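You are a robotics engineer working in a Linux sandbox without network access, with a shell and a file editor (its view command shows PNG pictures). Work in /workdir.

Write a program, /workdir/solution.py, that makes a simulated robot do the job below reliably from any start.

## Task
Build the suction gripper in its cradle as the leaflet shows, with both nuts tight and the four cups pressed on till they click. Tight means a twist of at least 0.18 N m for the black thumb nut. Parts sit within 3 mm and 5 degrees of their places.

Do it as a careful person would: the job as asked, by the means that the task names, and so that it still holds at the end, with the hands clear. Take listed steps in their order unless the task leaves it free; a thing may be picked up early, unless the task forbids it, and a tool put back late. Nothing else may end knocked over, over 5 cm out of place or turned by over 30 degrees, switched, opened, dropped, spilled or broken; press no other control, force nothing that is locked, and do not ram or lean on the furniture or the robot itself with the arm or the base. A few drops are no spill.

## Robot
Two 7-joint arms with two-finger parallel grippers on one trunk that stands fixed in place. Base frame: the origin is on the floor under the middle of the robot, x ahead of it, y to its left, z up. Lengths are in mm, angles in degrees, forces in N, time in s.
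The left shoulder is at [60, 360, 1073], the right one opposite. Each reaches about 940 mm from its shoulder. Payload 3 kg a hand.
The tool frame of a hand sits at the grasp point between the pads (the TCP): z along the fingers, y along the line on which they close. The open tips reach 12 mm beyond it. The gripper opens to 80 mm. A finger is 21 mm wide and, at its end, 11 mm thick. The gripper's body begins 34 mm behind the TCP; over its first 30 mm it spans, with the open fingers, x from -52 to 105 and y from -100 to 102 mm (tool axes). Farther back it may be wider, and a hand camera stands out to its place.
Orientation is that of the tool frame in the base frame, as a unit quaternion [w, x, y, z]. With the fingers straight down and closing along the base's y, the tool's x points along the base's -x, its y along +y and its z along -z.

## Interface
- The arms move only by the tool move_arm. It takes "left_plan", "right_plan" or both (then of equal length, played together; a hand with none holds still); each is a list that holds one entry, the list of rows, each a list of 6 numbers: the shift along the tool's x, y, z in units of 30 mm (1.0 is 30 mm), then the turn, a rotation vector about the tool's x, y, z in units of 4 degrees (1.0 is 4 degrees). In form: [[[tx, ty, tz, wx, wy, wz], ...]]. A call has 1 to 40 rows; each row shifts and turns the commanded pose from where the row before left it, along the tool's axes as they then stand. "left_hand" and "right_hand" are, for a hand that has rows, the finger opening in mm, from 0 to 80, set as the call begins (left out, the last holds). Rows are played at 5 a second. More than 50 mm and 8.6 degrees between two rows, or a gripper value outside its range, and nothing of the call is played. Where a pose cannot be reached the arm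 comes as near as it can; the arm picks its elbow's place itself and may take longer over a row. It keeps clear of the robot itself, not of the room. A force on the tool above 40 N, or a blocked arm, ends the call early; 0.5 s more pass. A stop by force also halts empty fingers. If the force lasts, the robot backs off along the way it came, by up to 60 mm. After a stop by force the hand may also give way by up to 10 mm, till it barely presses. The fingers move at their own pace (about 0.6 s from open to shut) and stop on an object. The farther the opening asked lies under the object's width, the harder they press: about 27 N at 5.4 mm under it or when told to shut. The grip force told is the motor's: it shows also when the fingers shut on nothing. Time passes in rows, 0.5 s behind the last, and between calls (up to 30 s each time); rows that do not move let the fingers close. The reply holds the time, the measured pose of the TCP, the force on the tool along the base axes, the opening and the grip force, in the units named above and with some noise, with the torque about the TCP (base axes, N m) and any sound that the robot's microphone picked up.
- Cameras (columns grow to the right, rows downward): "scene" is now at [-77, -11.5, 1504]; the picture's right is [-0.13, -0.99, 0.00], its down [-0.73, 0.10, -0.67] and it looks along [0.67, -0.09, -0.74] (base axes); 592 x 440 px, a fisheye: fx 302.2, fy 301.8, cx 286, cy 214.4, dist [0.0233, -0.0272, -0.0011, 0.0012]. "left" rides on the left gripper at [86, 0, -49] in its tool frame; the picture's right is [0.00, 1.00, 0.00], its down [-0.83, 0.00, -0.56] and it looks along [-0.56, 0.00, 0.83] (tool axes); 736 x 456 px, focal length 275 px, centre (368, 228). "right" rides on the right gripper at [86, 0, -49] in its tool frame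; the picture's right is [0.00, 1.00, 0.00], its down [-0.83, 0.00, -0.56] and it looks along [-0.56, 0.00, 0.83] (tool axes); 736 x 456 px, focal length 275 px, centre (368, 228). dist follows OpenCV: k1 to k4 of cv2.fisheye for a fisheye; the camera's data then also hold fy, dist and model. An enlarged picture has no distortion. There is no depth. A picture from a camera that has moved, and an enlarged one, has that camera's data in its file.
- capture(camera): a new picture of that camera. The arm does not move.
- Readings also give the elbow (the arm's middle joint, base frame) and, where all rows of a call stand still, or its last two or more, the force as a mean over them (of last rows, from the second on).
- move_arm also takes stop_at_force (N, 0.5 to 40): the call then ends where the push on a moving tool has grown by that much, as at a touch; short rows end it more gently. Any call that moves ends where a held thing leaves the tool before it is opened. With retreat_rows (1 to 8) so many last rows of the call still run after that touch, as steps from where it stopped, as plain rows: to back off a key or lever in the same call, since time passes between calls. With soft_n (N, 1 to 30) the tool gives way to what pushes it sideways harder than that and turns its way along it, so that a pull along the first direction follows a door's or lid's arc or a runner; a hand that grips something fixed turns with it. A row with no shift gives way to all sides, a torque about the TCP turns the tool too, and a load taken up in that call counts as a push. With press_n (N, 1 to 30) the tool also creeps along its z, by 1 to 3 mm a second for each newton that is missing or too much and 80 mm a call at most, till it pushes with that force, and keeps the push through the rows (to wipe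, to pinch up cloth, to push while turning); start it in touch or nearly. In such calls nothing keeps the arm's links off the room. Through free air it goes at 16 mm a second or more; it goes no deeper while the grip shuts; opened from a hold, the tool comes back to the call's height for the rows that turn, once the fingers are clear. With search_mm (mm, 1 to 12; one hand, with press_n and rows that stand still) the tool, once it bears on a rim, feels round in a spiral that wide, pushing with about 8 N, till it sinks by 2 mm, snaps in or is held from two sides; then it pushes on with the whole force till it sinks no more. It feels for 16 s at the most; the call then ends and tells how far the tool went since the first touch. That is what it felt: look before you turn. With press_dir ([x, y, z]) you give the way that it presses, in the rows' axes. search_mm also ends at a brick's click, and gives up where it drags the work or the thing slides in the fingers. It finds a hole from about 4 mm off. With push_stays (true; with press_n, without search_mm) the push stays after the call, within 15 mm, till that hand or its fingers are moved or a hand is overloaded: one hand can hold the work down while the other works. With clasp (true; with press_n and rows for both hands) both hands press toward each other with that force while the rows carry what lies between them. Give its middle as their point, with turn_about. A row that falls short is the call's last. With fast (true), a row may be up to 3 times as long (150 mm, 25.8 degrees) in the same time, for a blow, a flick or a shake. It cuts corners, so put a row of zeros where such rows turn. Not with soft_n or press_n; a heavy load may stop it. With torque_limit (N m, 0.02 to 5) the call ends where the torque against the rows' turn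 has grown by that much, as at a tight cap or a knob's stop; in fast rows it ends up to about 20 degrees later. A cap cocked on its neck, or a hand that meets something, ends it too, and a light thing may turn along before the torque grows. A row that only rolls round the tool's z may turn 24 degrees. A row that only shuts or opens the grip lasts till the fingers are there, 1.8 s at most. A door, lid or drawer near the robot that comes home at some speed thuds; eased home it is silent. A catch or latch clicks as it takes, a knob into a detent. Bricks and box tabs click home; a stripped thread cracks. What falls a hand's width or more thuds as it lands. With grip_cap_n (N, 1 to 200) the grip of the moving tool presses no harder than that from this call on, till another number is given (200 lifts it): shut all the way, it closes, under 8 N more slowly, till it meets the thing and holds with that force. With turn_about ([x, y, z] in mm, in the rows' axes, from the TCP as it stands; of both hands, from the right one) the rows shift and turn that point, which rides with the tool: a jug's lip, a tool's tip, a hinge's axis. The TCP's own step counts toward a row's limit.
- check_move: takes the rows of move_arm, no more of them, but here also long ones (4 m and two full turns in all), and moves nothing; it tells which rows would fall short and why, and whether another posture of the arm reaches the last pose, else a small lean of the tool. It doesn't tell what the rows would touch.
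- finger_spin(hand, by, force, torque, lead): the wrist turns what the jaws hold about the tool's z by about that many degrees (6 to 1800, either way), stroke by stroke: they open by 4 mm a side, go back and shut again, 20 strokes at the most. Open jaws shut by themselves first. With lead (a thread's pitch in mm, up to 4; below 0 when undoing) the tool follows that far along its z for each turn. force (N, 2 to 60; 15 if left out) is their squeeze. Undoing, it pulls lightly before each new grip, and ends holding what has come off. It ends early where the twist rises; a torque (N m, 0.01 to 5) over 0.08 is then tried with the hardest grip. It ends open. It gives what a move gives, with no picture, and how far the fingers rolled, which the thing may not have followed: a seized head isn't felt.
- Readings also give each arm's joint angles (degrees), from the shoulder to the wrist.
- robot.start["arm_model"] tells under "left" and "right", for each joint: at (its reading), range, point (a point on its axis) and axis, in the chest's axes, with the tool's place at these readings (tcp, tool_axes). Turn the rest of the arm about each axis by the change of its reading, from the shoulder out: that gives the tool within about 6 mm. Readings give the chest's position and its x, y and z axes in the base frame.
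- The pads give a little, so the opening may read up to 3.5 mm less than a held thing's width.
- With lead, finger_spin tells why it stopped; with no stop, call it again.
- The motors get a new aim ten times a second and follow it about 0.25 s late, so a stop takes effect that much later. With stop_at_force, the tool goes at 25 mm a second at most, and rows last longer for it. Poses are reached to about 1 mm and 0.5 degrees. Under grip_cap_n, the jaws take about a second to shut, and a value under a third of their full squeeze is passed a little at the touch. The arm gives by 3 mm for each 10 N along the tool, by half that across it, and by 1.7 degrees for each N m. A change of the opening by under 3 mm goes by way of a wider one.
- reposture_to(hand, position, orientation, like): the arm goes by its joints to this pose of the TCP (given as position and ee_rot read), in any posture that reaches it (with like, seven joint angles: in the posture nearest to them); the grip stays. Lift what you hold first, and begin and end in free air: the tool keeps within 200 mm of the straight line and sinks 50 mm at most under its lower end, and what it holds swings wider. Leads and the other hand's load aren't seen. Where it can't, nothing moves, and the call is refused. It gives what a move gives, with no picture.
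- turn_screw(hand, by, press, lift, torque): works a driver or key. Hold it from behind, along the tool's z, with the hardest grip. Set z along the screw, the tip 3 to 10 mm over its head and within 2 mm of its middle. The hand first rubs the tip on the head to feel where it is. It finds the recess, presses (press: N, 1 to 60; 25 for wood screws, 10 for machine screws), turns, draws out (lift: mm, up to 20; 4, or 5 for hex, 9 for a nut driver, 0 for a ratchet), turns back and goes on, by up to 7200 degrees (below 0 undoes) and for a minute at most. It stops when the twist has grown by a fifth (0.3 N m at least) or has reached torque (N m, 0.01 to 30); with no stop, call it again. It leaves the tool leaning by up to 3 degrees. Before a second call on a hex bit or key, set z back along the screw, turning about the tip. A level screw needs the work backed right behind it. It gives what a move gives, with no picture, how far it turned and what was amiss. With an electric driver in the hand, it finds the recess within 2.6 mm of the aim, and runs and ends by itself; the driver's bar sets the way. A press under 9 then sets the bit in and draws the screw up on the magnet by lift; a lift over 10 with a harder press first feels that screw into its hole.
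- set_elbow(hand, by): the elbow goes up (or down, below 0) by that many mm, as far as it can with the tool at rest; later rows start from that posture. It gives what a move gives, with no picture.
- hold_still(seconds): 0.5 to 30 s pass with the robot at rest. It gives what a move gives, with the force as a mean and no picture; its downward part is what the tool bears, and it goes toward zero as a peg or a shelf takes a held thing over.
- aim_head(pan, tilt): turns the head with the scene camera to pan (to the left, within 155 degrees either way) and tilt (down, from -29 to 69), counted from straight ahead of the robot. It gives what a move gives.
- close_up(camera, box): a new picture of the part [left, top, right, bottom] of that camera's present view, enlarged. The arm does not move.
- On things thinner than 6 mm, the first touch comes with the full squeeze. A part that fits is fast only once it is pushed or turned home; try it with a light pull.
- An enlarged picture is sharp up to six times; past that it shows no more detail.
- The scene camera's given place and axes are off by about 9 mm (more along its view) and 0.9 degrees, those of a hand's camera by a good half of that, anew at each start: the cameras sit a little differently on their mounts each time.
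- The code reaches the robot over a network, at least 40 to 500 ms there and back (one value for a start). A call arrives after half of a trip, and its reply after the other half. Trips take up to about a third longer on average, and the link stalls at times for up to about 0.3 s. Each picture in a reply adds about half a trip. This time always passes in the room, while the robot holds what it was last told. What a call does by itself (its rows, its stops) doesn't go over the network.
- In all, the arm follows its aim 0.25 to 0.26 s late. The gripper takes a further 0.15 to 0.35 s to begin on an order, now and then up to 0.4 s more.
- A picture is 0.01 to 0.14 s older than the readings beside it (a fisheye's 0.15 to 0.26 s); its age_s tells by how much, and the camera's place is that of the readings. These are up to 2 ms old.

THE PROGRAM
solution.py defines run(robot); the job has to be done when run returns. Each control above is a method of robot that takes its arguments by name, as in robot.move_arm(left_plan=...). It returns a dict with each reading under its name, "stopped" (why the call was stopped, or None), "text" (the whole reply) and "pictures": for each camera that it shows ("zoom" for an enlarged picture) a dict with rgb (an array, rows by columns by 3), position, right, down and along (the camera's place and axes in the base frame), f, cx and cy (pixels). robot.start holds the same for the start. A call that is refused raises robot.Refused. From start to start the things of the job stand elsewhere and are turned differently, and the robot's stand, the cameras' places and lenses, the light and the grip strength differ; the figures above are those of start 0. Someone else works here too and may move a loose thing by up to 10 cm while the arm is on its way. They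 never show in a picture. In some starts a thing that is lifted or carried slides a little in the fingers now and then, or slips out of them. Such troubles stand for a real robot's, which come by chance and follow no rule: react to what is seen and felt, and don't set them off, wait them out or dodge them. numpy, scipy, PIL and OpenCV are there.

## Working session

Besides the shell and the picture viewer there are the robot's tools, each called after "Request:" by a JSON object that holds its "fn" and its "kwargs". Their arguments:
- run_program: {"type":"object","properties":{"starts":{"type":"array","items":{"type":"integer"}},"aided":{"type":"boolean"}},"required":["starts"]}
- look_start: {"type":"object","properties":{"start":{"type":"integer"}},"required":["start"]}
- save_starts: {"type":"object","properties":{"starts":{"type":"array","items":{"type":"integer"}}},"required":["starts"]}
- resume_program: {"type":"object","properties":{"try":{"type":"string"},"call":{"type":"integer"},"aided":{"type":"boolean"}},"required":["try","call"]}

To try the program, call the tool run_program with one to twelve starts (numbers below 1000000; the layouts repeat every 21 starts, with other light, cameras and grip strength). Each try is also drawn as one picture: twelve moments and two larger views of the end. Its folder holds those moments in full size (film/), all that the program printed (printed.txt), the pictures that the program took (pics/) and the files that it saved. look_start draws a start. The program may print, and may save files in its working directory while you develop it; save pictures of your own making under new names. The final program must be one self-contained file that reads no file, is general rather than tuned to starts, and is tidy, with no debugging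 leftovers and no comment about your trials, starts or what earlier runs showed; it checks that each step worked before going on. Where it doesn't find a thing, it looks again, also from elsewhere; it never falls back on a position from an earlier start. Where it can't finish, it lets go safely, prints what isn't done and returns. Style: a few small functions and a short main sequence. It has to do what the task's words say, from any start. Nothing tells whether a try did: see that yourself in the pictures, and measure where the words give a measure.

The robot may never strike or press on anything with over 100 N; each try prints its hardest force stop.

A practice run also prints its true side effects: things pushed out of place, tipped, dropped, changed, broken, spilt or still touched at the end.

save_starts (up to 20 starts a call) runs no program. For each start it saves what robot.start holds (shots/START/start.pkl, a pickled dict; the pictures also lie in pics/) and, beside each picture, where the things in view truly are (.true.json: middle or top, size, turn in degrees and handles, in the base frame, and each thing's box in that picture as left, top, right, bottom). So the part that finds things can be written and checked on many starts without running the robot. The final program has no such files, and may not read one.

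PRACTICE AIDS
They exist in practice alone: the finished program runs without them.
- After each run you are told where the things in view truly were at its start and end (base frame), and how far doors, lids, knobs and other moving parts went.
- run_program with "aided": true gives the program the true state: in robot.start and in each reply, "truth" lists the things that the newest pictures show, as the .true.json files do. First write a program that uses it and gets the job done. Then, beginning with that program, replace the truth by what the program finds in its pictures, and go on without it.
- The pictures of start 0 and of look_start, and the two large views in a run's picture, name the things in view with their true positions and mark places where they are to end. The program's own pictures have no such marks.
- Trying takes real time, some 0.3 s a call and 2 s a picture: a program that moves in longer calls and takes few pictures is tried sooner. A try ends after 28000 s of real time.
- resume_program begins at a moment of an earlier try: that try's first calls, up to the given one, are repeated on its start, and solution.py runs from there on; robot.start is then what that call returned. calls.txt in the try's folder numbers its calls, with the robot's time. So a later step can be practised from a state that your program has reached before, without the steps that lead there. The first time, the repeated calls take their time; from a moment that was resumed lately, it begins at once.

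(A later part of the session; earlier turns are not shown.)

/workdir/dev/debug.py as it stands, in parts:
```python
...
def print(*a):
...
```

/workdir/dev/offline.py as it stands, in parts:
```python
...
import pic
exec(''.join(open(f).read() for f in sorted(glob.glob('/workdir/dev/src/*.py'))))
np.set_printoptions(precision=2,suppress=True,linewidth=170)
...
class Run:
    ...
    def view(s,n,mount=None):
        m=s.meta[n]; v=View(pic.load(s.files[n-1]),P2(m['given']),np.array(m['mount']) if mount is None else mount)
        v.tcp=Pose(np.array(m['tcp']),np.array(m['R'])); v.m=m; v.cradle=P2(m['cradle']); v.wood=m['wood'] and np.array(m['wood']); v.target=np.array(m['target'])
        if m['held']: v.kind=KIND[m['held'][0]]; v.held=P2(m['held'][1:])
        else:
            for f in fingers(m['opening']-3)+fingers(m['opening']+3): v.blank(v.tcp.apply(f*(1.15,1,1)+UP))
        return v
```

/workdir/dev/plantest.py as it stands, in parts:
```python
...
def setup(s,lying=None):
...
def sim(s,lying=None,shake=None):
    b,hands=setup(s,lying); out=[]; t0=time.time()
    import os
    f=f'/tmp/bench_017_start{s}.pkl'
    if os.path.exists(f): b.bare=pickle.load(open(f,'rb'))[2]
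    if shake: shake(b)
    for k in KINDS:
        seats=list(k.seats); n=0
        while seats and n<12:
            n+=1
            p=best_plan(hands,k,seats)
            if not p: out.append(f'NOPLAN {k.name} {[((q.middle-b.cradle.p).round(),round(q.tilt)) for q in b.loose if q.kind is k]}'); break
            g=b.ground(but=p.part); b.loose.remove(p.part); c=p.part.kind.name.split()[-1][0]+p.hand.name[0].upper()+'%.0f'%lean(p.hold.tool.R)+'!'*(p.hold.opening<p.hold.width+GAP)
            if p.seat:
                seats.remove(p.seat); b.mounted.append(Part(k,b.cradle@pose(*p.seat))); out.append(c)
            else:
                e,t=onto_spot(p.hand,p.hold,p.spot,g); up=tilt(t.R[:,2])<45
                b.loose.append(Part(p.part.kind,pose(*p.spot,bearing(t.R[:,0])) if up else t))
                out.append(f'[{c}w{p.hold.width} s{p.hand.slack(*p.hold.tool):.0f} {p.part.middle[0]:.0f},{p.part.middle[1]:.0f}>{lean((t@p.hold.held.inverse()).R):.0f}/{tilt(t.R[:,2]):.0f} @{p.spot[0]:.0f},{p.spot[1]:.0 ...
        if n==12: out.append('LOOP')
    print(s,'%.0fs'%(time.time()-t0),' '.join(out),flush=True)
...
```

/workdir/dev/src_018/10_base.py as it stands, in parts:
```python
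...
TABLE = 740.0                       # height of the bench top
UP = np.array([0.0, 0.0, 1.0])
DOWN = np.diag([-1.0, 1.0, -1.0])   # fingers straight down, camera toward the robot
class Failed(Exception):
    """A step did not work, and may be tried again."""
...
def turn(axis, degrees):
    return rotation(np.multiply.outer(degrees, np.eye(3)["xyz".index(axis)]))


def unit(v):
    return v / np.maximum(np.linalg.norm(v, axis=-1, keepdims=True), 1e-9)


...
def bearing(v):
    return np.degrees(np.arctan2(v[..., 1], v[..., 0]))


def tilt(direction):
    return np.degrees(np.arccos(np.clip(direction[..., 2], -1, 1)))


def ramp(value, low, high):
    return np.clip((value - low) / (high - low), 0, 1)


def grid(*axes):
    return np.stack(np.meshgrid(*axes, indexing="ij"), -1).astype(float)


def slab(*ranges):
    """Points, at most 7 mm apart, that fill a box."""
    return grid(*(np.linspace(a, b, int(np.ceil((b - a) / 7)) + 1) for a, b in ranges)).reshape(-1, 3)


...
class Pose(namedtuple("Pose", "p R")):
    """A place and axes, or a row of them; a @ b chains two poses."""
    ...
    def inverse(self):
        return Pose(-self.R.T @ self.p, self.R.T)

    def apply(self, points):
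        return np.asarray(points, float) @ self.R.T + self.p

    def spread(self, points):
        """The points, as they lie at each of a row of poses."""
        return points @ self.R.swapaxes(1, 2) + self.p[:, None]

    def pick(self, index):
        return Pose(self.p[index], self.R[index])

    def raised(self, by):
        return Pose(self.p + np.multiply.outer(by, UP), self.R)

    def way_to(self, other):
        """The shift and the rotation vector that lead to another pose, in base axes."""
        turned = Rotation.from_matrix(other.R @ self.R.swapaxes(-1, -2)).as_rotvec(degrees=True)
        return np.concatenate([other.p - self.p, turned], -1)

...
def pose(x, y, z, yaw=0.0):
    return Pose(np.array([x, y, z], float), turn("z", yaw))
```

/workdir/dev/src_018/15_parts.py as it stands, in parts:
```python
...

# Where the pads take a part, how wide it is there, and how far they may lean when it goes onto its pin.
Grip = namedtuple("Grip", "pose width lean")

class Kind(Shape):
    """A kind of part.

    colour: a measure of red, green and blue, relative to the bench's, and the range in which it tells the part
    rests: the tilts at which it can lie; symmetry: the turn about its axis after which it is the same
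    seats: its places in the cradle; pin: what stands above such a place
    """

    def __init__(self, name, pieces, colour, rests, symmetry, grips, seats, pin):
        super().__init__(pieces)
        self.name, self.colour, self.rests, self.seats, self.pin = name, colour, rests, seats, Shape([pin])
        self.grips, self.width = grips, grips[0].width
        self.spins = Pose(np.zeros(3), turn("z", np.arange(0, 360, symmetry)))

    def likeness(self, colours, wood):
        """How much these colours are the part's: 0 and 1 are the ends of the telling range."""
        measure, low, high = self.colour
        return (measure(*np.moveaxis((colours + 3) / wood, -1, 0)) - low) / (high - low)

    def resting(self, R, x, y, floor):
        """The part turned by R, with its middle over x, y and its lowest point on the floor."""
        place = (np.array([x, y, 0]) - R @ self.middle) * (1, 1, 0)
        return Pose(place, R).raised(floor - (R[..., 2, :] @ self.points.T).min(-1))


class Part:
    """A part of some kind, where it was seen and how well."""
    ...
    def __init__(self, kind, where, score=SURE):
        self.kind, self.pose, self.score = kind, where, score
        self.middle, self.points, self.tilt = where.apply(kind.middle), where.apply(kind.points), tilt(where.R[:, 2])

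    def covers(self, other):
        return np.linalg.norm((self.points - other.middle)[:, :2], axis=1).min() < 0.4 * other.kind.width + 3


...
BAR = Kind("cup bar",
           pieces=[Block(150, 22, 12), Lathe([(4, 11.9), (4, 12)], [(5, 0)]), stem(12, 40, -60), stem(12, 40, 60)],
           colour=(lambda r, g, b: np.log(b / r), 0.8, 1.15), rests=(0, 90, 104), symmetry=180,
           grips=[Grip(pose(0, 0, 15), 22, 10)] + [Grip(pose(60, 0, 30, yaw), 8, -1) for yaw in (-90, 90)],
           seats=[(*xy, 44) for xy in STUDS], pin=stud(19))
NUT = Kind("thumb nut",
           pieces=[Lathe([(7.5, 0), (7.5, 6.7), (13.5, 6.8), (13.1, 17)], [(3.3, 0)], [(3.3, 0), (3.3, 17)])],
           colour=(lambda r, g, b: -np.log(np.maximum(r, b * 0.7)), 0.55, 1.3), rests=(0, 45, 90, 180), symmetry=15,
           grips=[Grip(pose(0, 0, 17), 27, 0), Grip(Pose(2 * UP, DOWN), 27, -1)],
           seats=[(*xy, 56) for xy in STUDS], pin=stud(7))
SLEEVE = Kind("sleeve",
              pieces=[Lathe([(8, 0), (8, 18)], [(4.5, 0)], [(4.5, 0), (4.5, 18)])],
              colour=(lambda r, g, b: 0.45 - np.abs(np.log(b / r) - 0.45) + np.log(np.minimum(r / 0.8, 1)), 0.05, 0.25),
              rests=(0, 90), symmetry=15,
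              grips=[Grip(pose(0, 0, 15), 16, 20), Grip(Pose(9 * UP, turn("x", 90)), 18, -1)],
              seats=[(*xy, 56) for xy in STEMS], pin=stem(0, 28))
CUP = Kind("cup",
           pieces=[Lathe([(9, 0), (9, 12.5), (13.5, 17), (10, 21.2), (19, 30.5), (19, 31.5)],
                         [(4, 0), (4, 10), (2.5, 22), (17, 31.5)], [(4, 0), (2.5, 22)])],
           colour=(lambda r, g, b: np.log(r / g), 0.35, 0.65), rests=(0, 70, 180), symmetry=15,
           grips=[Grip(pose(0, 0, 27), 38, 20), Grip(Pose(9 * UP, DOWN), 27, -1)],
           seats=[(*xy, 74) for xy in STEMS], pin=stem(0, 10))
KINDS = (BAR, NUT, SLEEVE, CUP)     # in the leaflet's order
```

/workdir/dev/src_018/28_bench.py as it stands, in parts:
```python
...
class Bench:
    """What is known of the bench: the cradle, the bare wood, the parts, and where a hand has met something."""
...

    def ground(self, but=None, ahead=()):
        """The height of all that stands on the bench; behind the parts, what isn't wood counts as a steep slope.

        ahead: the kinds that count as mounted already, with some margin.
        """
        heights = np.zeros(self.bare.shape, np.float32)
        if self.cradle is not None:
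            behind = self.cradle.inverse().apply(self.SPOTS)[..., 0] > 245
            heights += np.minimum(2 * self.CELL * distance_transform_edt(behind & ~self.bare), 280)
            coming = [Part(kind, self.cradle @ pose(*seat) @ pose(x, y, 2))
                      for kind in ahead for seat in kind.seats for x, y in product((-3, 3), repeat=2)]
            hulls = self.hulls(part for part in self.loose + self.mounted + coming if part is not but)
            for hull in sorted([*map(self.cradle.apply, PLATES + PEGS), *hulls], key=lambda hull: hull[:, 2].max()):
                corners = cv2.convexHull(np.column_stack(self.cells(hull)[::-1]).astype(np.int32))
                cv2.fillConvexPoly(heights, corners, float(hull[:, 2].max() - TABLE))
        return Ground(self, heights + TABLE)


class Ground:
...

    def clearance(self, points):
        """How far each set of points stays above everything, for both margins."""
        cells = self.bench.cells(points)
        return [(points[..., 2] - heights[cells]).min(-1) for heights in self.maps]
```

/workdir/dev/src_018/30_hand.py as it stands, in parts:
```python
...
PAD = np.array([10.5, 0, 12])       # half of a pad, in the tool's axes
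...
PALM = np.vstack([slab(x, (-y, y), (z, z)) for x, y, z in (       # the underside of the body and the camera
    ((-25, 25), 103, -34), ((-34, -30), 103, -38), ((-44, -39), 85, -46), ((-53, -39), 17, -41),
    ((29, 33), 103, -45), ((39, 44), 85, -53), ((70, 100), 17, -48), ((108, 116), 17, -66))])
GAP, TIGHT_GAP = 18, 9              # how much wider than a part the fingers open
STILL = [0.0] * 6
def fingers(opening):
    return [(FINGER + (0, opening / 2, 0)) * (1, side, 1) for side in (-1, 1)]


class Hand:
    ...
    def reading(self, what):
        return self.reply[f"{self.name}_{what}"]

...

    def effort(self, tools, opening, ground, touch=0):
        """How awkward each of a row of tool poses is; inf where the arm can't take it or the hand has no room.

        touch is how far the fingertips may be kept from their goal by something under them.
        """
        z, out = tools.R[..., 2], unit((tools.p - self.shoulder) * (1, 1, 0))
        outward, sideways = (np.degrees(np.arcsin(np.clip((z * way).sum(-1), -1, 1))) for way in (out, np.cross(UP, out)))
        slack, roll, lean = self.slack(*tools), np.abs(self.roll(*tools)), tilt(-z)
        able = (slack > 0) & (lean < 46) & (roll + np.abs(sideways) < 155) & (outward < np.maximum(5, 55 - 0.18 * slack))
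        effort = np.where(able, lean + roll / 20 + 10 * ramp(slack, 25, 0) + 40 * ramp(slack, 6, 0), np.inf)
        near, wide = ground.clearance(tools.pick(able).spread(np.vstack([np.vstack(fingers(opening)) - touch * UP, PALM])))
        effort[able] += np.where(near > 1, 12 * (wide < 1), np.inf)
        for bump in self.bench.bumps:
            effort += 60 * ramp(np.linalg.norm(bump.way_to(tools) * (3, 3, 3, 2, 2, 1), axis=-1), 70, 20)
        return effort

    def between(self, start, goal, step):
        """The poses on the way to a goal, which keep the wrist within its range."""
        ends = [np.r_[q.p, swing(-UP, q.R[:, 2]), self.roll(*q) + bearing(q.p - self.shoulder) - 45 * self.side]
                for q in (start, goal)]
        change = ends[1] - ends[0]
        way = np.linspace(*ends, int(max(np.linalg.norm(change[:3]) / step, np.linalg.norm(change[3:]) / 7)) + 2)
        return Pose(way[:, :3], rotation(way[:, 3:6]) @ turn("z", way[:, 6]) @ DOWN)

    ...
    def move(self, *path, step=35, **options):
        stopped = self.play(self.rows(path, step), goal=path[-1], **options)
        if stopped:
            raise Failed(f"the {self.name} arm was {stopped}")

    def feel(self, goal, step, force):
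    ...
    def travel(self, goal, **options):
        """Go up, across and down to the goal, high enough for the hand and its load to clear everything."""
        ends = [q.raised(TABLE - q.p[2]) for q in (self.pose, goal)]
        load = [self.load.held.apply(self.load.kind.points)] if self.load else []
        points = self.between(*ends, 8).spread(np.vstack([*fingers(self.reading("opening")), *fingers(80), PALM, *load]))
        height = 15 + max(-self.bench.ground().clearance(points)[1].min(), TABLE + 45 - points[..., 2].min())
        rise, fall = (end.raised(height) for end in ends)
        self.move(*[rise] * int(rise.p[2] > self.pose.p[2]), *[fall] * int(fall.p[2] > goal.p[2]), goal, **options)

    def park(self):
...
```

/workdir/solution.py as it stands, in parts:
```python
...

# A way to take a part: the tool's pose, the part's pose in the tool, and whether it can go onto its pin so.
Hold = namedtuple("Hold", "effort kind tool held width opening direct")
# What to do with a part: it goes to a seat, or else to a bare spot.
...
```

```bash
cd /workdir && python3 - <<'E'
import re
def sub(f,a,b):
    s=open('dev/src/'+f).read(); assert s.count(a)==1,(f,a,s.count(a)); open('dev/src/'+f,'w').write(s.replace(a,b))
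sub('10_base.py','''def slab(*ranges):
    """Points, at most 7 mm apart, that fill a box."""
    return grid(*(np.linspace(a, b, int(np.ceil((b - a) / 7)) + 1) for a, b in ranges)).reshape(-1, 3)
''','''def slab(*ranges, spacing=7):
    """Points that fill a box."""
    return grid(*(np.linspace(a, b, int(np.ceil((b - a) / spacing)) + 1) for a, b in ranges)).reshape(-1, 3)
''')
sub('30_hand.py','''GAP, TIGHT_GAP''','''WALLS = np.vstack([slab(*ranges, spacing=16) for ranges in (      # the sides of the body and the camera
    *(((x, x), (-103, 103), (-58, -122)) for x in (-50, 50)), *(((-50, 50), (y, y), (-50, -122)) for y in (-100, 100)),
    ((-50, -50), (-16, 16), (-48, -48)), ((68, 116), (-16, 16), (-82, -82)))])
DOME = 56 * (turn("z", np.arange(0, 360, 30))[:, None] @ turn("y", [30, 55, 80]) @ -UP).reshape(-1, 3)
GAP, TIGHT_GAP''')
sub('30_hand.py','''    def effort(self, tools, opening, ground, touch=0):''','''    def bulk(self, tools):
        """Points on the sides of the hand and under the wrist and the forearm, at each of a row of tool poses."""
        z = tools.R[..., 2]
        hinge = unit(np.cross(z, self.shoulder - tools.p))
        wrist = tools.p - 207 * z + 88 * np.cross(hinge, z)
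        balls = [tools.p - 140 * z, tools.p - 200 * z, *(wrist + hinge * side for side in (-75, 0, 75)),
                 wrist + 90 * unit(self.shoulder - wrist)]
        return np.hstack([tools.spread(WALLS), *(ball[:, None] + DOME for ball in balls)])

    def effort(self, tools, opening, ground, touch=0):''')
sub('30_hand.py','''        near, wide = ground.clearance(tools.pick(able).spread(np.vstack([np.vstack(fingers(opening)) - touch * UP, PALM])))
        effort[able] += np.where(near > 1, 12 * (wide < 1), np.inf)
        for bump in self.bench.bumps:
            effort += 60 * ramp(np.linalg.norm(bump.way_to(tools) * (3, 3, 3, 2, 2, 1), axis=-1), 70, 20)
        return effort
''','''        tips = tools.pick(able).spread(np.vstack([np.vstack(fingers(opening)) - touch * UP, PALM]))
        room = (ground.clearance(tips, wide=False) > 1) & (ground.clearance(self.bulk(tools.pick(able))) > 1)
        effort[able] += np.where(room, 12 * (ground.clearance(tips) < 1), np.inf)
        bumps = sum(ramp(np.linalg.norm(bump.way_to(tools) * (3, 3, 0.3, 2, 2, 1), axis=-1), 70, 25) for bump in self.bench.bumps)
        return effort + np.where(bumps < 1.5, 60 * bumps, np.inf)
''')
sub('30_hand.py','''        if stopped:
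            raise Failed(f"the {self.name} arm was {stopped}")''','''        if stopped:
            self.bench.bumps.append(path[-1])
            raise Failed(f"the {self.name} arm was {stopped}")''')
sub('30_hand.py','''        """Go up, across and down to the goal, high enough for the hand and its load to clear everything."""
        ends = [q.raised(TABLE - q.p[2]) for q in (self.pose, goal)]
        load = [self.load.held.apply(self.load.kind.points)] if self.load else []
        points = self.between(*ends, 8).spread(np.vstack([*fingers(self.reading("opening")), *fingers(80), PALM, *load]))
        height = 15 + max(-self.bench.ground().clearance(points)[1].min(), TABLE + 45 - points[..., 2].min())
        rise, fall = (end.raised(height) for end in ends)
        self.move(*[rise] * int(rise.p[2] > self.pose.p[2]), *[fall] * int(fall.p[2] > goal.p[2]), goal, **options)
''','''        """Go up, across and down to the goal, high enough to clear everything; gently with a load."""
        way = self.between(*(q.raised(TABLE - q.p[2]) for q in (self.pose, goal)), 8)
        load = [self.load.held.apply(self.load.kind.points)] if self.load else []
        points = way.spread(np.vstack([*fingers(self.reading("opening")), *fingers(80), PALM, *load]))
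        height = 15 - min(self.bench.ground().clearance(np.hstack([points, self.bulk(way)])).min(),
                          points[..., 2].min() - TABLE - 45)
        rise, fall = way.pick(0).raised(height), way.pick(-1).raised(height)
        self.move(*[rise] * int(rise.p[2] > self.pose.p[2]), *[fall] * int(fall.p[2] > goal.p[2]), goal,
                  step=10 if load else 35, **options)
''')
sub('28_bench.py','''    def clearance(self, points):
        """How far each set of points stays above everything, for both margins."""
        cells = self.bench.cells(points)
        return [(points[..., 2] - heights[cells]).min(-1) for heights in self.maps]
''','''    def clearance(self, points, wide=True):
        """How far each set of points stays above everything."""
        return (points[..., 2] - self.maps[wide][self.bench.cells(points)]).min(-1)
''')
sub('28_bench.py','def ground(self, but=None, ahead=()):','def ground(self, *but, ahead=()):')
sub('28_bench.py','''        ahead: the kinds that count as mounted already, with some margin.''','''        but: parts to leave out; ahead: the kinds that count as mounted already, with some margin''')
sub('28_bench.py','if part is not but)','if part not in but)')
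E
cat > dev/src/40_plan.py <<'E'


# ---------------------------------------------------------------- planning

# A way to take a part: the tool's pose, the part's pose in the tool, and whether it can go onto its pin so.
Hold = namedtuple("Hold", "effort kind tool held width opening direct")
# What to do with a part: it goes to a seat, or else to a bare spot.
Plan = namedtuple("Plan", "effort hand part hold seat spot")


def easiest(options):
    return min((option for option in options if option and option.effort < np.inf),
               key=lambda option: option.effort, default=None)


def first(options):
    return next(filter(None, options), None)


def holds(hand, part, ground, touch=0, direct=False):
    """The easiest way to take the part, for each grip and each lean of the fingers against its axis.

    Leaning fingers may also stop short and take it with their tips, which reaches farther.
    direct: only the ways in which it can go onto its pin
    """
    kind, floor = part.kind, max(part.points[:, 2].min(), TABLE)
    for grip, lean, short in product(kind.grips, range(-120, 121, 10), (0, 8)):
        straight = abs(lean) <= grip.lean and part.tilt < 15
        if (direct and not straight) or (short and (part.tilt > 15 or abs(lean) < 30)):
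            continue
        R = turn("y", lean) @ DOWN
        grasp = grip.pose @ Pose(np.array([short * np.sign(lean), 0, np.abs(R[2]) @ PAD - PAD[2]]), R)
        tools = part.pose @ kind.spins @ grasp
        rise = np.maximum(floor + 2.9 - tools.spread(np.vstack(fingers(grip.width + GAP)))[..., 2].min(1), 0)
        inside = -rise[:, None] * tools.R[:, 2] * (1, 0, 1)
        tools = tools.raised(rise)
        for gap in (GAP, TIGHT_GAP):
            effort = hand.effort(tools, grip.width + gap, ground, touch) + 3 * short + 2 * (GAP - gap)
            effort[(np.abs(inside) > 0.85 * PAD + 1e-6).any(1)] = np.inf
            best = effort.argmin()
            if effort[best] < np.inf:
                yield Hold(effort[best], kind, tools.pick(best), Pose(inside[best], np.eye(3)) @ grasp.inverse(),
                           grip.width, grip.width + gap)
                break


def onto_seat(hand, hold, seat, ground):
    """The effort of bringing a held part to its seat, and the part's pose there."""
    targets = seat @ hold.kind.spins
    effort = hand.effort(targets @ hold.held.inverse(), hold.width + GAP, ground, touch=6)
    return effort.min(), Pose(seat.p, targets.R[effort.argmin()])


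def onto_spot(hand, hold, spot, ground):
    """The effort of setting a held part down on a spot, and its pose there.

    It is left upright, or leaning so little that it rights itself, or else on its side
    and crosswise to the arm, from where it is easily stood up.
    """
    heading, lean = grid(np.arange(0, 360, 15), np.arange(-40, 41, 10)).reshape(-1, 2).T
    R = turn("z", heading) @ turn("y", lean) @ DOWN @ hold.held.R
    off = (tilt(R[..., 2]) + 45) % 90 - 45
    R, off = R[np.abs(off) < 23], off[np.abs(off) < 23]
    if not len(R):
        return np.inf, None
    targets = hold.kind.resting(R, *spot)
    room = ground.room[ground.bench.cells(targets.spread(hold.kind.points[::5]))].min(1)
    lengthwise = np.abs(R[..., 2] @ unit((spot - hand.shoulder) * (1, 1, 0)))
    effort = hand.effort(targets @ hold.held.inverse(), hold.width + GAP, ground) + 3 * np.abs(off)
    effort += (tilt(R[..., 2]) > 45) * (250 + 60 * lengthwise) + np.where(room > 15, 0, np.inf)
    return effort.min(), targets.pick(effort.argmin())


def direct_plans(hands, part, seats, ground):
    """The ways to take the part straight to one of the seats."""
    for hand in hands:
        for hold, seat in product(holds(hand, part, ground, direct=True), seats):
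            where = hand.cradle @ pose(*seat)
            effort = hold.effort + onto_seat(hand, hold, where, ground)[0] + np.linalg.norm(where.p - part.middle) / 25
            if effort < np.inf:
                yield Plan(effort, hand, part, hold, seat, None)


def bare_spots(hand, near, ground):
    """Spots of bare wood within the hand's reach, the near, roomy and comfortable ones first."""
    spots, room = Bench.SPOTS[::12, ::12].reshape(-1, 3), ground.room[::12, ::12].ravel()
    slack = hand.slack(spots, DOWN)
    order = np.argsort(np.linalg.norm(spots - near, axis=1) - 6 * np.minimum(room, 70) - 2 * np.minimum(slack, 70))
    return spots[order[((room > 34) & (slack > -40))[order]]]


def relay_plan(hands, part, seats):
    """An easy way to stand the part where it can be taken to one of the seats when its turn comes, or None."""
    def plan(hand, ways, spot):
        there = Part(part.kind, pose(*spot, bearing(part.pose.R[:, 0])))
        takers = [other for other in hands if other.slack(there.middle, DOWN) > 10]
        return first(direct_plans(takers, there, seats, later)) and easiest(
            Plan(hold.effort + onto_spot(hand, hold, spot, now)[0], hand, part, hold, None, spot) for hold in ways)

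    now, later = hands[0].bench.ground(part), hands[0].bench.ground(part, ahead=part.kind)
    plans = []
    for hand in hands:
        if ways := list(holds(hand, part, now)):
            plans += islice(filter(None, (plan(hand, ways, spot) for spot in bare_spots(hand, part.middle, now)[:250])), 3)
    return easiest(plans)


def awkward(hands, part):
    """Whether no hand could take the part straight to a seat when its turn comes."""
    part.handy = part.handy or any(direct_plans(hands, part, part.kind.seats, hands[0].bench.ground(part, ahead=part.kind)))
    return not part.handy


def blockers(hands, part):
    """The neighbours without which there would be room to take the part."""
    bench = hands[0].bench
    return (other for other in bench.loose if 0 < np.linalg.norm(other.middle - part.middle) < 140
            and any(any(holds(hand, part, bench.ground(part, other))) for hand in hands))


def best_plan(hands, kind, seats):
    """What to do next so that a part of this kind gets to one of the seats, or None.

    Awkward parts are moved first, while what is built is still low.
    """
    bench = hands[0].bench
    due = [part for part in bench.loose if part.kind is kind]
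    return (first(relay_plan(hands, part, part.kind.seats) for part in bench.loose if awkward(hands, part))
            or easiest(plan for part in due for plan in direct_plans(hands, part, seats, bench.ground(part)))
            or easiest(relay_plan(hands, part, seats) for part in due)
            or first(relay_plan(hands, other, other.kind.seats) for part in due for other in blockers(hands, part)))
E
python3 - <<'E'
def sub(f,a,b):
    s=open('/workdir/dev/src/'+f).read(); assert s.count(a)==1,(f,a,s.count(a)); open('/workdir/dev/src/'+f,'w').write(s.replace(a,b))
sub('40_plan.py','''# A way to take a part: the tool's pose, the part's pose in the tool, and whether it can go onto its pin so.
Hold = namedtuple("Hold", "effort kind tool held width opening direct")''','''# A way to take a part: the tool's pose, the part's pose in the tool, and the fingers' opening on it and around it.
Hold = namedtuple("Hold", "effort kind tool held width opening")''')
sub('28_bench.py','def ground(self, *but, ahead=()):','def ground(self, *but, ahead=None):')
sub('28_bench.py','ahead: the kinds that count as mounted already, with some margin','ahead: the kind up to which all count as mounted already, with some margin')
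sub('28_bench.py','''            coming = [Part(kind, self.cradle @ pose(*seat) @ pose(x, y, 2))
                      for kind in ahead for seat in kind.seats for x, y in product((-3, 3), repeat=2)]''','''            coming = [Part(kind, self.cradle @ pose(*seat) @ pose(x, y, 2))
                      for kind in (KINDS[:KINDS.index(ahead) + 1] if ahead else ())
                      for seat in kind.seats for x, y in product((-3, 3), repeat=2)]''')
sub('15_parts.py','self.kind, self.pose, self.score = kind, where, score','self.kind, self.pose, self.score, self.handy = kind, where, score, False')
E
sed -i 's/b.ground(but=p.part)/b.ground(p.part)/' dev/plantest.py; sed -i "s#f=f'/tmp/bench_017_start{s}.pkl'#f=f'/tmp/bench_017_start{s}.pkl'#; s/n<12/n<20/; s/n==12/n==20/" dev/plantest.py
export OMP_NUM_THREADS=1; (timeout 500 python3 dev/plantest.py 0 1 2 3 4 5 6 7 8 9 > /tmp/p1.txt 2>&1 &  timeout 500 python3 dev/plantest.py 10 11 12 13 14 15 16 17 18 19 > /tmp/p2.txt 2>&1; wait); cat /tmp/p1.txt /tmp/p2.txt | cut -c1-420
```

```text
Traceback (most recent call last):
  File "/workdir/dev/plantest.py", line 1, in <module>
    exec(open('/workdir/dev/offline.py').read())
    ~~~~^^^^^^^^^^^^^^^^^^^^^^^^^^^^^^^^^^^^^^^^
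  File "<string>", line 3, in <module>
  File "<string>", line 607, in <module>
  File "<string>", line 69, in slab
  File "<string>", line 69, in <genexpr>
ValueError: Number of samples, -3, must be non-negative.
Traceback (most recent call last):
  File "/workdir/dev/plantest.py", line 1, in <module>
    exec(open('/workdir/dev/offline.py').read())
    ~~~~^^^^^^^^^^^^^^^^^^^^^^^^^^^^^^^^^^^^^^^^
  File "<string>", line 3, in <module>
  File "<string>", line 607, in <module>
  File "<string>", line 69, in slab
  File "<string>", line 69, in <genexpr>
ValueError: Number of samples, -3, must be non-negative.
```

```bash
cd /workdir && sed -i 's/(-58, -122))/(-122, -58))/; s/(-50, -122))/(-122, -50))/' dev/src/30_hand.py
export OMP_NUM_THREADS=1; (timeout 500 python3 dev/plantest.py 0 1 2 3 4 5 6 7 8 9 > /tmp/p1.txt 2>&1 &  timeout 500 python3 dev/plantest.py 10 11 12 13 14 15 16 17 18 19 > /tmp/p2.txt 2>&1; wait); cat /tmp/p1.txt /tmp/p2.txt | cut -c1-520
```

```text
0 238s [cR25w38 s189 709,-336>0/90 @588,-320] [cR0w27 s260 588,-320>0/90 @588,-320] [cR0w27 s260 588,-320>0/90 @588,-320] [cR0w27 s260 588,-320>0/90 @588,-320] [cR0w27 s260 588,-320>0/90 @588,-320] [cR0w27 s260 588,-320>0/90 @588,-320] [cR0w27 s260 588,-320>0/90 @588,-320] [cR0w27 s260 588,-320>0/90 @588,-320] [cR0w27 s260 588,-320>0/90 @588,-320] [cR0w27 s260 588,-320>0/90 @588,-320] [cR0w27 s260 588,-320>0/90 @588,-320] [cR0w27 s260 588,-320>0/90 @588,-320] [cR0w27 s260 588,-320>0/90 @588,-320] [cR0w27 s260 588,-
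1 15s [bL0w8 s73 680,-96>0/0 @612,-128] [cR20w38 s15 855,-89>20/0 @780,-368] bL0 bR0 nL0 nR0 sL0 sL0 sR10 sL10 cR0 cR0 cR10 [cR20w38 s7 885,-171>20/0 @660,-104] cL0
2 11s [bR0w8 s251 649,-239>0/0 @612,-272] bL0 bR0 nL0 nR0 sL0 sL0 sL0 sR10 cL0 cR0 cR0 cR10
3 17s [bL10w8 s9 885,334>10/0 @780,400] [bR0w8 s92 674,-163>0/0 @636,-344] [sR30w16 s151 605,93>40/20 @564,64] [cR30w38 s18 903,-218>30/0 @780,-392] bR0 bL0 nR0 nL0 sR0 sL0 sL0 sR0 cL0 cR0 cR0 cR20
4 11s [sL10w16 s22 828,123>10/0 @732,184] [bL0w8 s49 647,-177>0/0 @612,-200] bL0 bR0 nL0 nR0 sL0 sL0 sL0 sL20 cR0 cR0 cR0 cR20
5 16s [sL40w16 s13 903,151>40/0 @708,280] [cR30w38 s8 926,-397>30/0 @756,-512] [cR20w38 s4 895,-197>20/0 @708,-296] bR0 bL0 nL0 nR0 sL0 sL0 sL10 [sL0w16 s7 847,343>0/0 @612,112] sR0 cR0 cR0 cR0 cR20
10 11s [sL30w16 s4 925,287>30/0 @732,472] [cR30w38 s5 919,-226>30/0 @732,-416] bL0 bR0 nR0 nL0 sL0 sL0 sL0 sR10 cR0 cR0 cR0 cR20
11 16s [bR0w22 s208 625,-219>0/0 @612,-272] [nR10w27 s27 848,-247>10/0 @756,-536] bR0 bL0 nR0 nR0 sL0 sL0 sL10 [sL20w16 s16 894,298>20/0 @636,160] sR0 cR0 cR0 cR0 cR20
12 20s [bR0w8 s131 741,-113>0/0 @756,-344] [cR40w38 s10 931,-205>40/0 @684,-392] [cR30w38 s18 883,-122>30/0 @756,-464] bL0 bR0 nL0 nR0 sL0 sL0 sL0 sR20 cR0 cR0 cR10 [cR0w38 s91 756,-464>0/0 @588,-128] cL0
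13 25s [bL0w8 s198 641,86>0/0 @612,136] [bR0w8 s65 723,-248>0/0 @588,-224] [sL40w16 s4 913,118>40/0 @780,400] [bR0w8 s229 588,-224>0/0 @564,-224] bR0 bR0 nL0 nR0 sR0 sL0 sL0 [sL0w16 s72 780,400>0/0 @636,160] sR0 cR0 cR0 cR0 cR10
14 17s [sL0w16 s46 770,122>0/0 @636,256] [bR0w8 s189 599,-116>0/0 @612,-296] [cR10w38 s17 837,-131>10/0 @780,-152] bL0 bR0 nR0 nL0 sL0 sL0 sL0 sL20 cR0 cR0 cR0 cR20
15 18s [bL0w8 s221 661,200>0/0 @660,352] [bR0w8 s147 638,-160>0/0 @660,-224] [nL0w27 s12 814,149>0/0 @660,208] [cR30w38 s19 904,-223>30/0 @756,-512] bR0 bL0 nL0 nR0 sL0 sL0 sL0 sL20 cR0 cR0 cR0 cR20
16 17s [bL0w22 s137 616,13>0/0 @588,88] bL0 bL0 nL0 nL0 sL0 sL0 sL10 sL20 cR0 cL0 cR20 [cR0w38 s150 700,-282>0/0 @588,-200] cL0
17 20s [sL40w16 s3 946,422>40/0 @780,472] [sL0w16 s13 824,197>0/0 @660,304] [cR20w38 s18 849,-81>20/0 @780,-344] bL0 bL0 nR0 nL0 sL0 sL0 sL0 sL10 cR0 cL0 cR10 [cR0w38 s75 780,-344>0/0 @564,-128] cL0
18 17s [cR20w38 s26 844,-92>20/0 @780,-368] [cR30w38 s10 921,-287>30/0 @732,-464] bR0 bL0 nL0 nR0 sL0 sL0 sL0 sL20 cR0 cR0 cR10 [cR0w38 s115 732,-464>0/0 @612,-104] cL0
19 18s [bL0w8 s119 790,277>0/0 @756,496] [cR10w38 s12 789,-32>10/0 @636,-104] [cR0w38 s138 612,-4>0/0 @564,88] [cR40w38 s7 901,-120>40/0 @804,-344] bL0 bR0 nL0 nR0 sL0 sL0 sL0 sL10 cR0 cL0 cL0 cR10
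```

```bash
cd /workdir && cat > /tmp/t.py <<'E'
import sys; sys.argv=['x']
exec(open('/workdir/dev/plantest.py').read().split("if __name__")[0])
b,hands=setup(0)
b.bare=pickle.load(open('/tmp/bench_017_start0.pkl','rb'))[2] if __import__('os').path.exists('/tmp/bench_017_start0.pkl') else b.bare
part=[p for p in b.loose if p.tilt>20][0]; h=hands[1]; g=b.ground(part)
print(part.middle,part.pose.R[:,2],[ (p.kind.name,p.middle) for p in b.loose])
W=list(holds(h,part,g))
sp=bare_spots(h,part.middle,g)[:4]; print(sp)
for w in W:
    r=[onto_spot(h,w,s,g) for s in sp]
    print(round(w.effort),w.width,'lean',round(lean(w.tool.R)),'heldtilt',round(tilt((DOWN@w.held.R)[:,2])),[(round(e) if e<1e9 else None,t and round(tilt(t.R[:,2]))) for e,t in r])
for s in (2,11,15,12,14):
    b,hands=setup(s)
    for p in b.loose:
        if p.kind is BAR: print(s,b.cradle.inverse().apply(p.middle),[any(direct_plans(hands,p,BAR.seats,b.ground(p,ahead=a))) for a in (None,BAR)])
E
OMP_NUM_THREADS=1 python3 /tmp/t.py
```

```text
[ 709.   -336.    753.81] [ 0.15 -0.93  0.34] [('cup bar', array([674., 289., 760.])), ('sleeve', array([596.,  99., 749.])), ('sleeve', array([ 561., -239.,  749.])), ('cup bar', array([ 660., -579.,  760.])), ('sleeve', array([844., -15., 749.])), ('sleeve', array([563.,  14., 749.])), ('thumb nut', array([698. ,  34. , 748.5])), ('cup', array([ 891.  , -334.  ,  755.75])), ('cup', array([ 624.  , -388.  ,  755.75])), ('thumb nut', array([ 673. , -308. ,  748.5])), ('cup', array([ 601.  , -481.  ,  755.75])), ('cup', array([ 709.  , -336.  ,  753.81]))]
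[[ 780. -296.  740.]
 [ 588. -320.  740.]
 [ 588. -296.  740.]
 [ 612. -320.  740.]]
43 38 lean 25 heldtilt 90 [(257, 90), (256, 90), (259, 90), (261, 90)]
24 38 lean 18 heldtilt 80 [(267, 90), (266, 90), (269, 90), (271, 90)]
20 38 lean 18 heldtilt 80 [(267, 90), (267, 90), (269, 90), (266, 90)]
28 38 lean 25 heldtilt 90 [(257, 90), (257, 90), (259, 90), (256, 90)]
36 38 lean 33 heldtilt 100 [(267, 90), (267, 90), (269, 90), (266, 90)]
45 38 lean 43 heldtilt 110 [(277, 90), (277, 90), (279, 90), (276, 90)]
35 27 lean 20 heldtilt 90 [(257, 90), (257, 90), (259, 90), (256, 90)]
2 [-71. 312.  20.] [True, True]
2 [ -65. -180.   20.] [True, False]
11 [-48. 219.  20.] [True, True]
11 [ -89. -160.   20.] [True, False]
15 [-53. 188.  20.] [True, False]
15 [ -76. -172.   20.] [True, False]
12 [-59. 357.  20.] [True, True]
12 [  27. -196.   20.] [False, False]
14 [-153.  181.   20.] [True, True]
14 [-115. -128.   20.] [True, False]
```

```bash
cd /workdir && cat > dev/sub.py <<'E'
def sub(f,a,b):
    s=open('/workdir/dev/src/'+f).read(); assert s.count(a)==1,(f,a,s.count(a)); open('/workdir/dev/src/'+f,'w').write(s.replace(a,b))
def between(f,a,z,b):
    s=open('/workdir/dev/src/'+f).read(); i=s.index(a); j=s.index(z,i) if z else len(s); open('/workdir/dev/src/'+f,'w').write(s[:i]+b+s[j:])
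E
python3 - <<'E'
exec(open('/workdir/dev/sub.py').read())
sub('15_parts.py','''    def resting(self, R''','''    def fallen(self, R):
        """How far the part, turned by R, is from standing upright; a sleeve stands on either end."""
        angle = tilt(R[..., 2])
        return np.minimum(angle, 180 - angle) if self is SLEEVE else angle

    def resting(self, R''')
sub('15_parts.py','self.middle, self.points, self.tilt = where.apply(kind.middle), where.apply(kind.points), tilt(where.R[:, 2])','self.middle, self.points, self.tilt = where.apply(kind.middle), where.apply(kind.points), kind.fallen(where.R)')
sub('40_plan.py','effort += (tilt(R[..., 2]) > 45) * (250','effort += (hold.kind.fallen(R) > 45) * (250')
sub('40_plan.py','''+ 3 * short + 2 * (GAP - gap)
''','''+ 3 * short + 2 * (GAP - gap)
            effort += 15 * (grip is not kind.grips[0])
''')
between('40_plan.py','def relay_plan','def blockers','''def can_be_stood_up(hand, part, ground):
    return any(part.kind.fallen(DOWN @ hold.held.R) < 63 for hold in holds(hand, part, ground))


def relay_plan(hands, part, seats):
    """An easy way to stand the part where it can be taken to one of the seats when its turn comes, or None."""
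    def plan(hand, ways, spot):
        there = Part(part.kind, pose(*spot, bearing(part.pose.R[:, 0])))
        if not any(direct_plans([other for other in hands if other.slack(there.middle, DOWN) > 10], there, seats, later)):
            return None
        best = easiest(Plan(hold.effort + onto_spot(hand, hold, spot, now)[0], hand, part, hold, None, spot) for hold in ways)
        there = best and Part(part.kind, onto_spot(hand, best.hold, spot, now)[1])
        if there and there.tilt > 45 and not can_be_stood_up(hand, there, now):
            return None if there.covers(part) else best._replace(effort=best.effort + 200)
        return best

    now, later = hands[0].bench.ground(part), hands[0].bench.ground(part, ahead=part.kind)
    plans = []
    for hand in hands:
        if ways := list(holds(hand, part, now)):
            found = filter(None, (plan(hand, ways, spot) for spot in bare_spots(hand, part.middle, now)[:250]))
            plans += islice(found, 3 if part.tilt < 45 else 12)
    return easiest(plans)


def awkward(hands, part):
    """Whether no hand could take the part straight to a seat when its turn comes."""
    part.handy = part.handy or any(direct_plans(hands, part, part.kind.seats, hands[0].bench.ground(part, ahead=part.kind)))
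    return not part.handy


''')
sub('28_bench.py','''ahead: the kind up to which all count as mounted already, with some margin''','''ahead: a kind whose turn has come, so that the build has grown''')
sub('28_bench.py','''                      for kind in (KINDS[:KINDS.index(ahead) + 1] if ahead else ())''','''                      for kind in {NUT: KINDS[:1], SLEEVE: KINDS[:2], CUP: KINDS}.get(ahead, ())''')
E
sed -i 's/up=tilt(t.R\[:,2\])<45/up=p.part.kind.fallen(t.R)<45/' dev/plantest.py
export OMP_NUM_THREADS=1; (timeout 500 python3 dev/plantest.py 0 1 2 3 4 5 6 7 8 9 > /tmp/p1.txt 2>&1 &  timeout 500 python3 dev/plantest.py 10 11 12 13 14 15 16 17 18 19 > /tmp/p2.txt 2>&1; wait); cat /tmp/p1.txt /tmp/p2.txt | sed 's/ [bnsc][LR][0-9]*\b//g' | cut -c1-420
```

```text
0 32s [cR25w38 s189 709,-336>0/90 @756,-536] [cR30w38 s64 756,-536>40/20 @756,-512] NOPLAN sleeve [(array([130., 114.,   9.]), 0)]
1 11s [cR20w38 s15 855,-89>20/0 @780,-368] [cR20w38 s7 885,-171>20/0 @660,-104]
2 7s
3 18s [bL10w8 s9 885,334>10/0 @780,400] [sR30w16 s151 605,93>40/20 @564,88] [cR30w38 s18 903,-218>30/0 @780,-392]
4 8s!
5 17s [sL40w16 s13 903,151>40/0 @708,280] [cR30w38 s8 926,-397>30/0 @756,-512] [cR20w38 s4 895,-197>20/0 @708,-296] [sL0w16 s7 847,343>0/0 @612,112]
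10 12s [sL30w16 s4 925,287>30/0 @732,472] [cR30w38 s5 919,-226>30/0 @732,-416]
11 14s [nR10w27 s27 848,-247>10/0 @828,-224] [sL20w16 s16 894,298>20/0 @636,160]
12 19s [bR0w8 s131 741,-113>0/0 @756,-344] [cR40w38 s10 931,-205>40/0 @684,-392] [cR30w38 s18 883,-122>30/0 @756,-464] [cR0w38 s91 756,-464>0/0 @588,-128]
13 18s [bL0w8 s198 641,86>0/0 @612,136] [sL40w16 s4 913,118>40/0 @780,400]! [sL0w16 s72 780,400>0/0 @636,160]
14 12s [sL0w16 s46 770,122>0/0 @636,256] [cR10w38 s17 837,-131>10/0 @780,-152]!
15 10s [nL0w27 s12 814,149>0/0 @660,352] [cR30w38 s19 904,-223>30/0 @756,-152]
16 12s [cR0w38 s150 700,-282>0/0 @588,-200]
17 17s [sL40w16 s3 946,422>40/0 @780,472] [sL0w16 s13 824,197>0/0 @660,304] [cR20w38 s18 849,-81>20/0 @780,-344] [cR0w38 s75 780,-344>0/0 @564,-128]
18 17s [cR20w38 s26 844,-92>20/0 @780,-368] [cR30w38 s10 921,-287>30/0 @732,-464] [cR0w38 s115 732,-464>0/0 @612,-104]
19 17s [bL0w8 s119 790,277>0/0 @756,496] [cR10w38 s12 789,-32>10/0 @636,-104] [cR0w38 s138 612,-4>0/0 @564,88] [cR40w38 s7 901,-120>40/0 @804,-344]
```

```bash
cd /workdir && python3 - <<'E'
exec(open('/workdir/dev/sub.py').read())
between('40_plan.py','def holds(','def onto_seat','''def hold_by(hand, part, ground, grip, lean, short=0, high=0, touch=0):
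    """The easiest way to take the part by a grip, with the fingers leaning so against its axis; or None.

    They may also stop short of it, or high on it, and take it with their tips.
    """
    R = turn("y", lean) @ DOWN
    grasp = grip.pose @ Pose(np.array([short * np.sign(lean), 0, high + np.abs(R[2]) @ PAD - PAD[2]]), R)
    tools = part.pose @ part.kind.spins @ grasp
    floor = max(part.points[:, 2].min(), TABLE) + 2.9
    rise = np.maximum(floor - tools.spread(np.vstack(fingers(grip.width + GAP)))[..., 2].min(1), 0)
    inside = -rise[:, None] * tools.R[:, 2] * (1, 0, 1)
    tools = tools.raised(rise)
    extra = np.where((np.abs(inside) > 0.85 * PAD + 1e-6).any(1), np.inf, 3 * (short + high) + 15 * (grip is not part.kind.grips[0]))
    for gap in (GAP, TIGHT_GAP):
        effort = hand.effort(tools, grip.width + gap, ground, touch) + extra + 2 * (GAP - gap)
        best = effort.argmin()
        if effort[best] < np.inf:
            held = Pose(inside[best], np.eye(3)) @ grasp.inverse()
            return Hold(effort[best], part.kind, tools.pick(best), held, grip.width, grip.width + gap)
    return None


def straight_holds(hand, part, ground, touch=0):
    """The ways to take the part in which it can go onto its pin."""
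    grip = part.kind.grips[0]
    leans = range(-part.kind.lean, part.kind.lean + 1, 10) if part.tilt < 15 else ()
    return list(filter(None, (hold_by(hand, part, ground, grip, lean, touch=touch) for lean in leans)))


def holds(hand, part, ground):
    """The plain ways to take the part at all or, if there are none, the delicate ones."""
    plain = [(lean, 0, 0) for lean in range(-120, 121, 10)]
    plain += [(lean, 8, 0) for lean in (-40, -30, 30, 40) if part.tilt < 15]
    delicate = product(range(-45, 46, 3), (0, 6), (0, 4, 8)) if part.tilt < 15 else product(range(-125, 126, 10), [0], [0])
    return first(list(filter(None, (hold_by(hand, part, ground, grip, *way) for grip, way in product(part.kind.grips, ways))))
                 for ways in (plain, delicate)) or []


''')
sub('40_plan.py','product(holds(hand, part, ground, direct=True), seats)','product(straight_holds(hand, part, ground), seats)')
sub('40_plan.py','any(any(holds(hand, part, bench.ground(part, other))) for hand in hands))','any(holds(hand, part, bench.ground(part, other)) for hand in hands))')
sub('40_plan.py','if ways := list(holds(hand, part, now)):','if ways := holds(hand, part, now):')
sub('15_parts.py','''# Where the pads take a part, how wide it is there, and how far they may lean when it goes onto its pin.
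Grip = namedtuple("Grip", "pose width lean")''','''Grip = namedtuple("Grip", "pose width")     # where the pads take a part, and how wide it is there''')
sub('15_parts.py','''    seats: its places''','''    grips: the first is the one by which it goes onto its pin; lean: how far the fingers may lean then
    seats: its places''')
sub('15_parts.py','symmetry, grips, seats, pin):','symmetry, grips, lean, seats, pin):')
sub('15_parts.py','self.grips, self.width = grips, grips[0].width','self.grips, self.width, self.lean = grips, grips[0].width, lean')
sub('15_parts.py','grips=[Grip(pose(0, 0, 15), 22, 10)] + [Grip(pose(60, 0, 30, yaw), 8, -1) for yaw in (-90, 90)],','grips=[Grip(pose(0, 0, 15), 22), Grip(pose(60, 0, 30, -90), 8), Grip(pose(60, 0, 30, 90), 8)], lean=10,')
sub('15_parts.py','grips=[Grip(pose(0, 0, 17), 27, 0), Grip(Pose(2 * UP, DOWN), 27, -1)],','grips=[Grip(pose(0, 0, 17), 27), Grip(Pose(2 * UP, DOWN), 27)], lean=0,')
sub('15_parts.py','grips=[Grip(pose(0, 0, 15), 16, 20), Grip(Pose(9 * UP, turn("x", 90)), 18, -1)],','grips=[Grip(pose(0, 0, 15), 16), Grip(Pose(9 * UP, turn("x", 90)), 18)], lean=20,')
sub('15_parts.py','grips=[Grip(pose(0, 0, 27), 38, 20), Grip(Pose(9 * UP, DOWN), 27, -1)],','grips=[Grip(pose(0, 0, 27), 38), Grip(Pose(9 * UP, DOWN), 27)], lean=20,')
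between('30_hand.py','PALM = ','DOME =','''HULL = np.vstack([slab(x, (-y, y), z, spacing=8) for x, y, z in (     # the skin of the gripper's body and the camera
    ((-25, 25), 103, (-34, -34)), ((-34, -34), 103, (-38, -38)), ((-44, -44), 85, (-46, -46)), ((-48, -48), 85, (-53, -53)),
    ((33, 33), 103, (-45, -45)), ((44, 44), 85, (-53, -53)), ((-51, -51), 85, (-100, -60)), ((51, 51), 85, (-100, -60)),
    ((-53, -39), 17, (-55, -41)), ((70, 100), 17, (-48, -48)), ((108, 116), 17, (-74, -66)))]
    + [slab((-40, 40), (y, y), (-110, -46), spacing=8) for y in (-102, 102)])
''')
sub('30_hand.py','''        """Points on the sides of the hand and under the wrist and the forearm, at each of a row of tool poses."""''','''        """Points under the wrist and the forearm, at each of a row of tool poses."""''')
sub('30_hand.py','def bulk(self','def wrist(self')
sub('30_hand.py','np.hstack([tools.spread(WALLS), *(ball[:, None] + DOME for ball in balls)])','np.hstack([ball[:, None] + DOME for ball in balls])')
sub('30_hand.py','''        tips = tools.pick(able).spread(np.vstack([np.vstack(fingers(opening)) - touch * UP, PALM]))
        room = (ground.clearance(tips, wide=False) > 1) & (ground.clearance(self.bulk(tools.pick(able))) > 1)
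        effort[able] += np.where(room, 12 * (ground.clearance(tips) < 1), np.inf)
''','''        near, wide = ground.clearance(tools.pick(able).spread(np.vstack([np.vstack(fingers(opening)) - touch * UP, HULL])))
        room = (near > 1) & (ground.clearance(self.wrist(tools.pick(able)))[1] > 1)
        effort[able] += np.where(room, 12 * (wide < 1), np.inf)
''')
sub('30_hand.py','*fingers(80), PALM, *load','*fingers(80), HULL, *load')
sub('30_hand.py','clearance(np.hstack([points, self.bulk(way)])).min(),','clearance(np.hstack([points, self.wrist(way)]))[1].min(),')
sub('28_bench.py','''    def clearance(self, points, wide=True):
        """How far each set of points stays above everything."""
        return (points[..., 2] - self.maps[wide][self.bench.cells(points)]).min(-1)
''','''    def clearance(self, points):
        """How far each set of points stays above everything, for both margins."""
        cells = self.bench.cells(points)
        return [(points[..., 2] - heights[cells]).min(-1) for heights in self.maps]
''')
E
cat > /tmp/t.py <<'E'
exec(open('/workdir/dev/offline.py').read())
print(len(HULL))
import sys; sys.argv=['x']
exec(open('/workdir/dev/plantest.py').read().split("if __name__")[0])
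for name,n,dz,ah in (('018_start0',31,8.5,None),('018_start0',43,20.4,None),('018_start5',98,5.36,SLEEVE),('018_start17',150,19,CUP),('018_start17',153,13.5,CUP),('018_start19',173,47.6,CUP),('018_start19',179,41.9,CUP),('018_start19',176,41.2,CUP)):
    r=Run(name); v=r.view(n); tool=v.tcp.raised(np.array([-50+dz])); tool=Pose(tool.p,tool.R[None])
    b=Bench(); b.cradle=v.cradle; b.bare[:]=True
    b.mounted=[Part(k,v.cradle@pose(*s)) for k in (KINDS[:KINDS.index(ah)+1] if ah else ()) for s in k.seats]
    print(name,n,b.ground().clearance(tool.spread(HULL)))
E
python3 /tmp/t.py
export OMP_NUM_THREADS=1; (timeout 500 python3 dev/plantest.py 0 6 7 8 9 > /tmp/p1.txt 2>&1 &  timeout 500 python3 dev/plantest.py 1 3 12 13 14 19 > /tmp/p2.txt 2>&1; wait); cat /tmp/p1.txt /tmp/p2.txt | sed 's/ [bnsc][LR][0-9]*\b//g' | cut -c1-520
```

```text
921
018_start0 31 [array([-2.45]), array([-8.54])]
018_start0 43 [array([-3.28]), array([-8.66])]
018_start5 98 [array([-19.26]), array([-35.03])]
018_start17 150 [array([-2.03]), array([-17.06])]
018_start17 153 [array([-8.93]), array([-23.98])]
018_start19 173 [array([-5.48]), array([-10.25])]
018_start19 179 [array([-9.98]), array([-17.3])]
018_start19 176 [array([-19.76]), array([-25.77])]
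0 23s [sR30w16 s9 844,-15>30/0 @660,88] [cR25w38 s189 709,-336>0/90 @756,-536] [cR30w38 s64 756,-536>40/20 @756,-512]
1 13s [cR20w38 s15 855,-89>20/0 @780,-368] [cR20w38 s7 885,-171>20/0 @660,-104]
3 21s [bL10w8 s9 885,334>10/0 @780,400] [sR30w16 s151 605,93>40/20 @564,88] [cR30w38 s18 903,-218>30/0 @780,-392]
12 20s [bR0w8 s131 741,-113>0/0 @756,-344] [cR40w38 s10 931,-205>40/0 @708,-416] [cR30w38 s18 883,-122>30/0 @660,-80] [cR0w38 s144 708,-416>0/0 @588,-128]
13 14s [bL0w8 s198 641,86>0/0 @612,136] [sL40w16 s4 913,118>40/0 @780,400]! [sL0w16 s72 780,400>0/0 @636,160]
14 8s [sL0w16 s46 770,122>0/0 @636,256] [cR10w38 s17 837,-131>10/0 @780,-152]!
19 12s [bL0w8 s119 790,277>0/0 @756,496] [cR10w38 s12 789,-32>10/0 @636,-104] [cR0w38 s138 612,-4>0/0 @564,88] [cR40w38 s7 901,-120>40/0 @804,-344]
```

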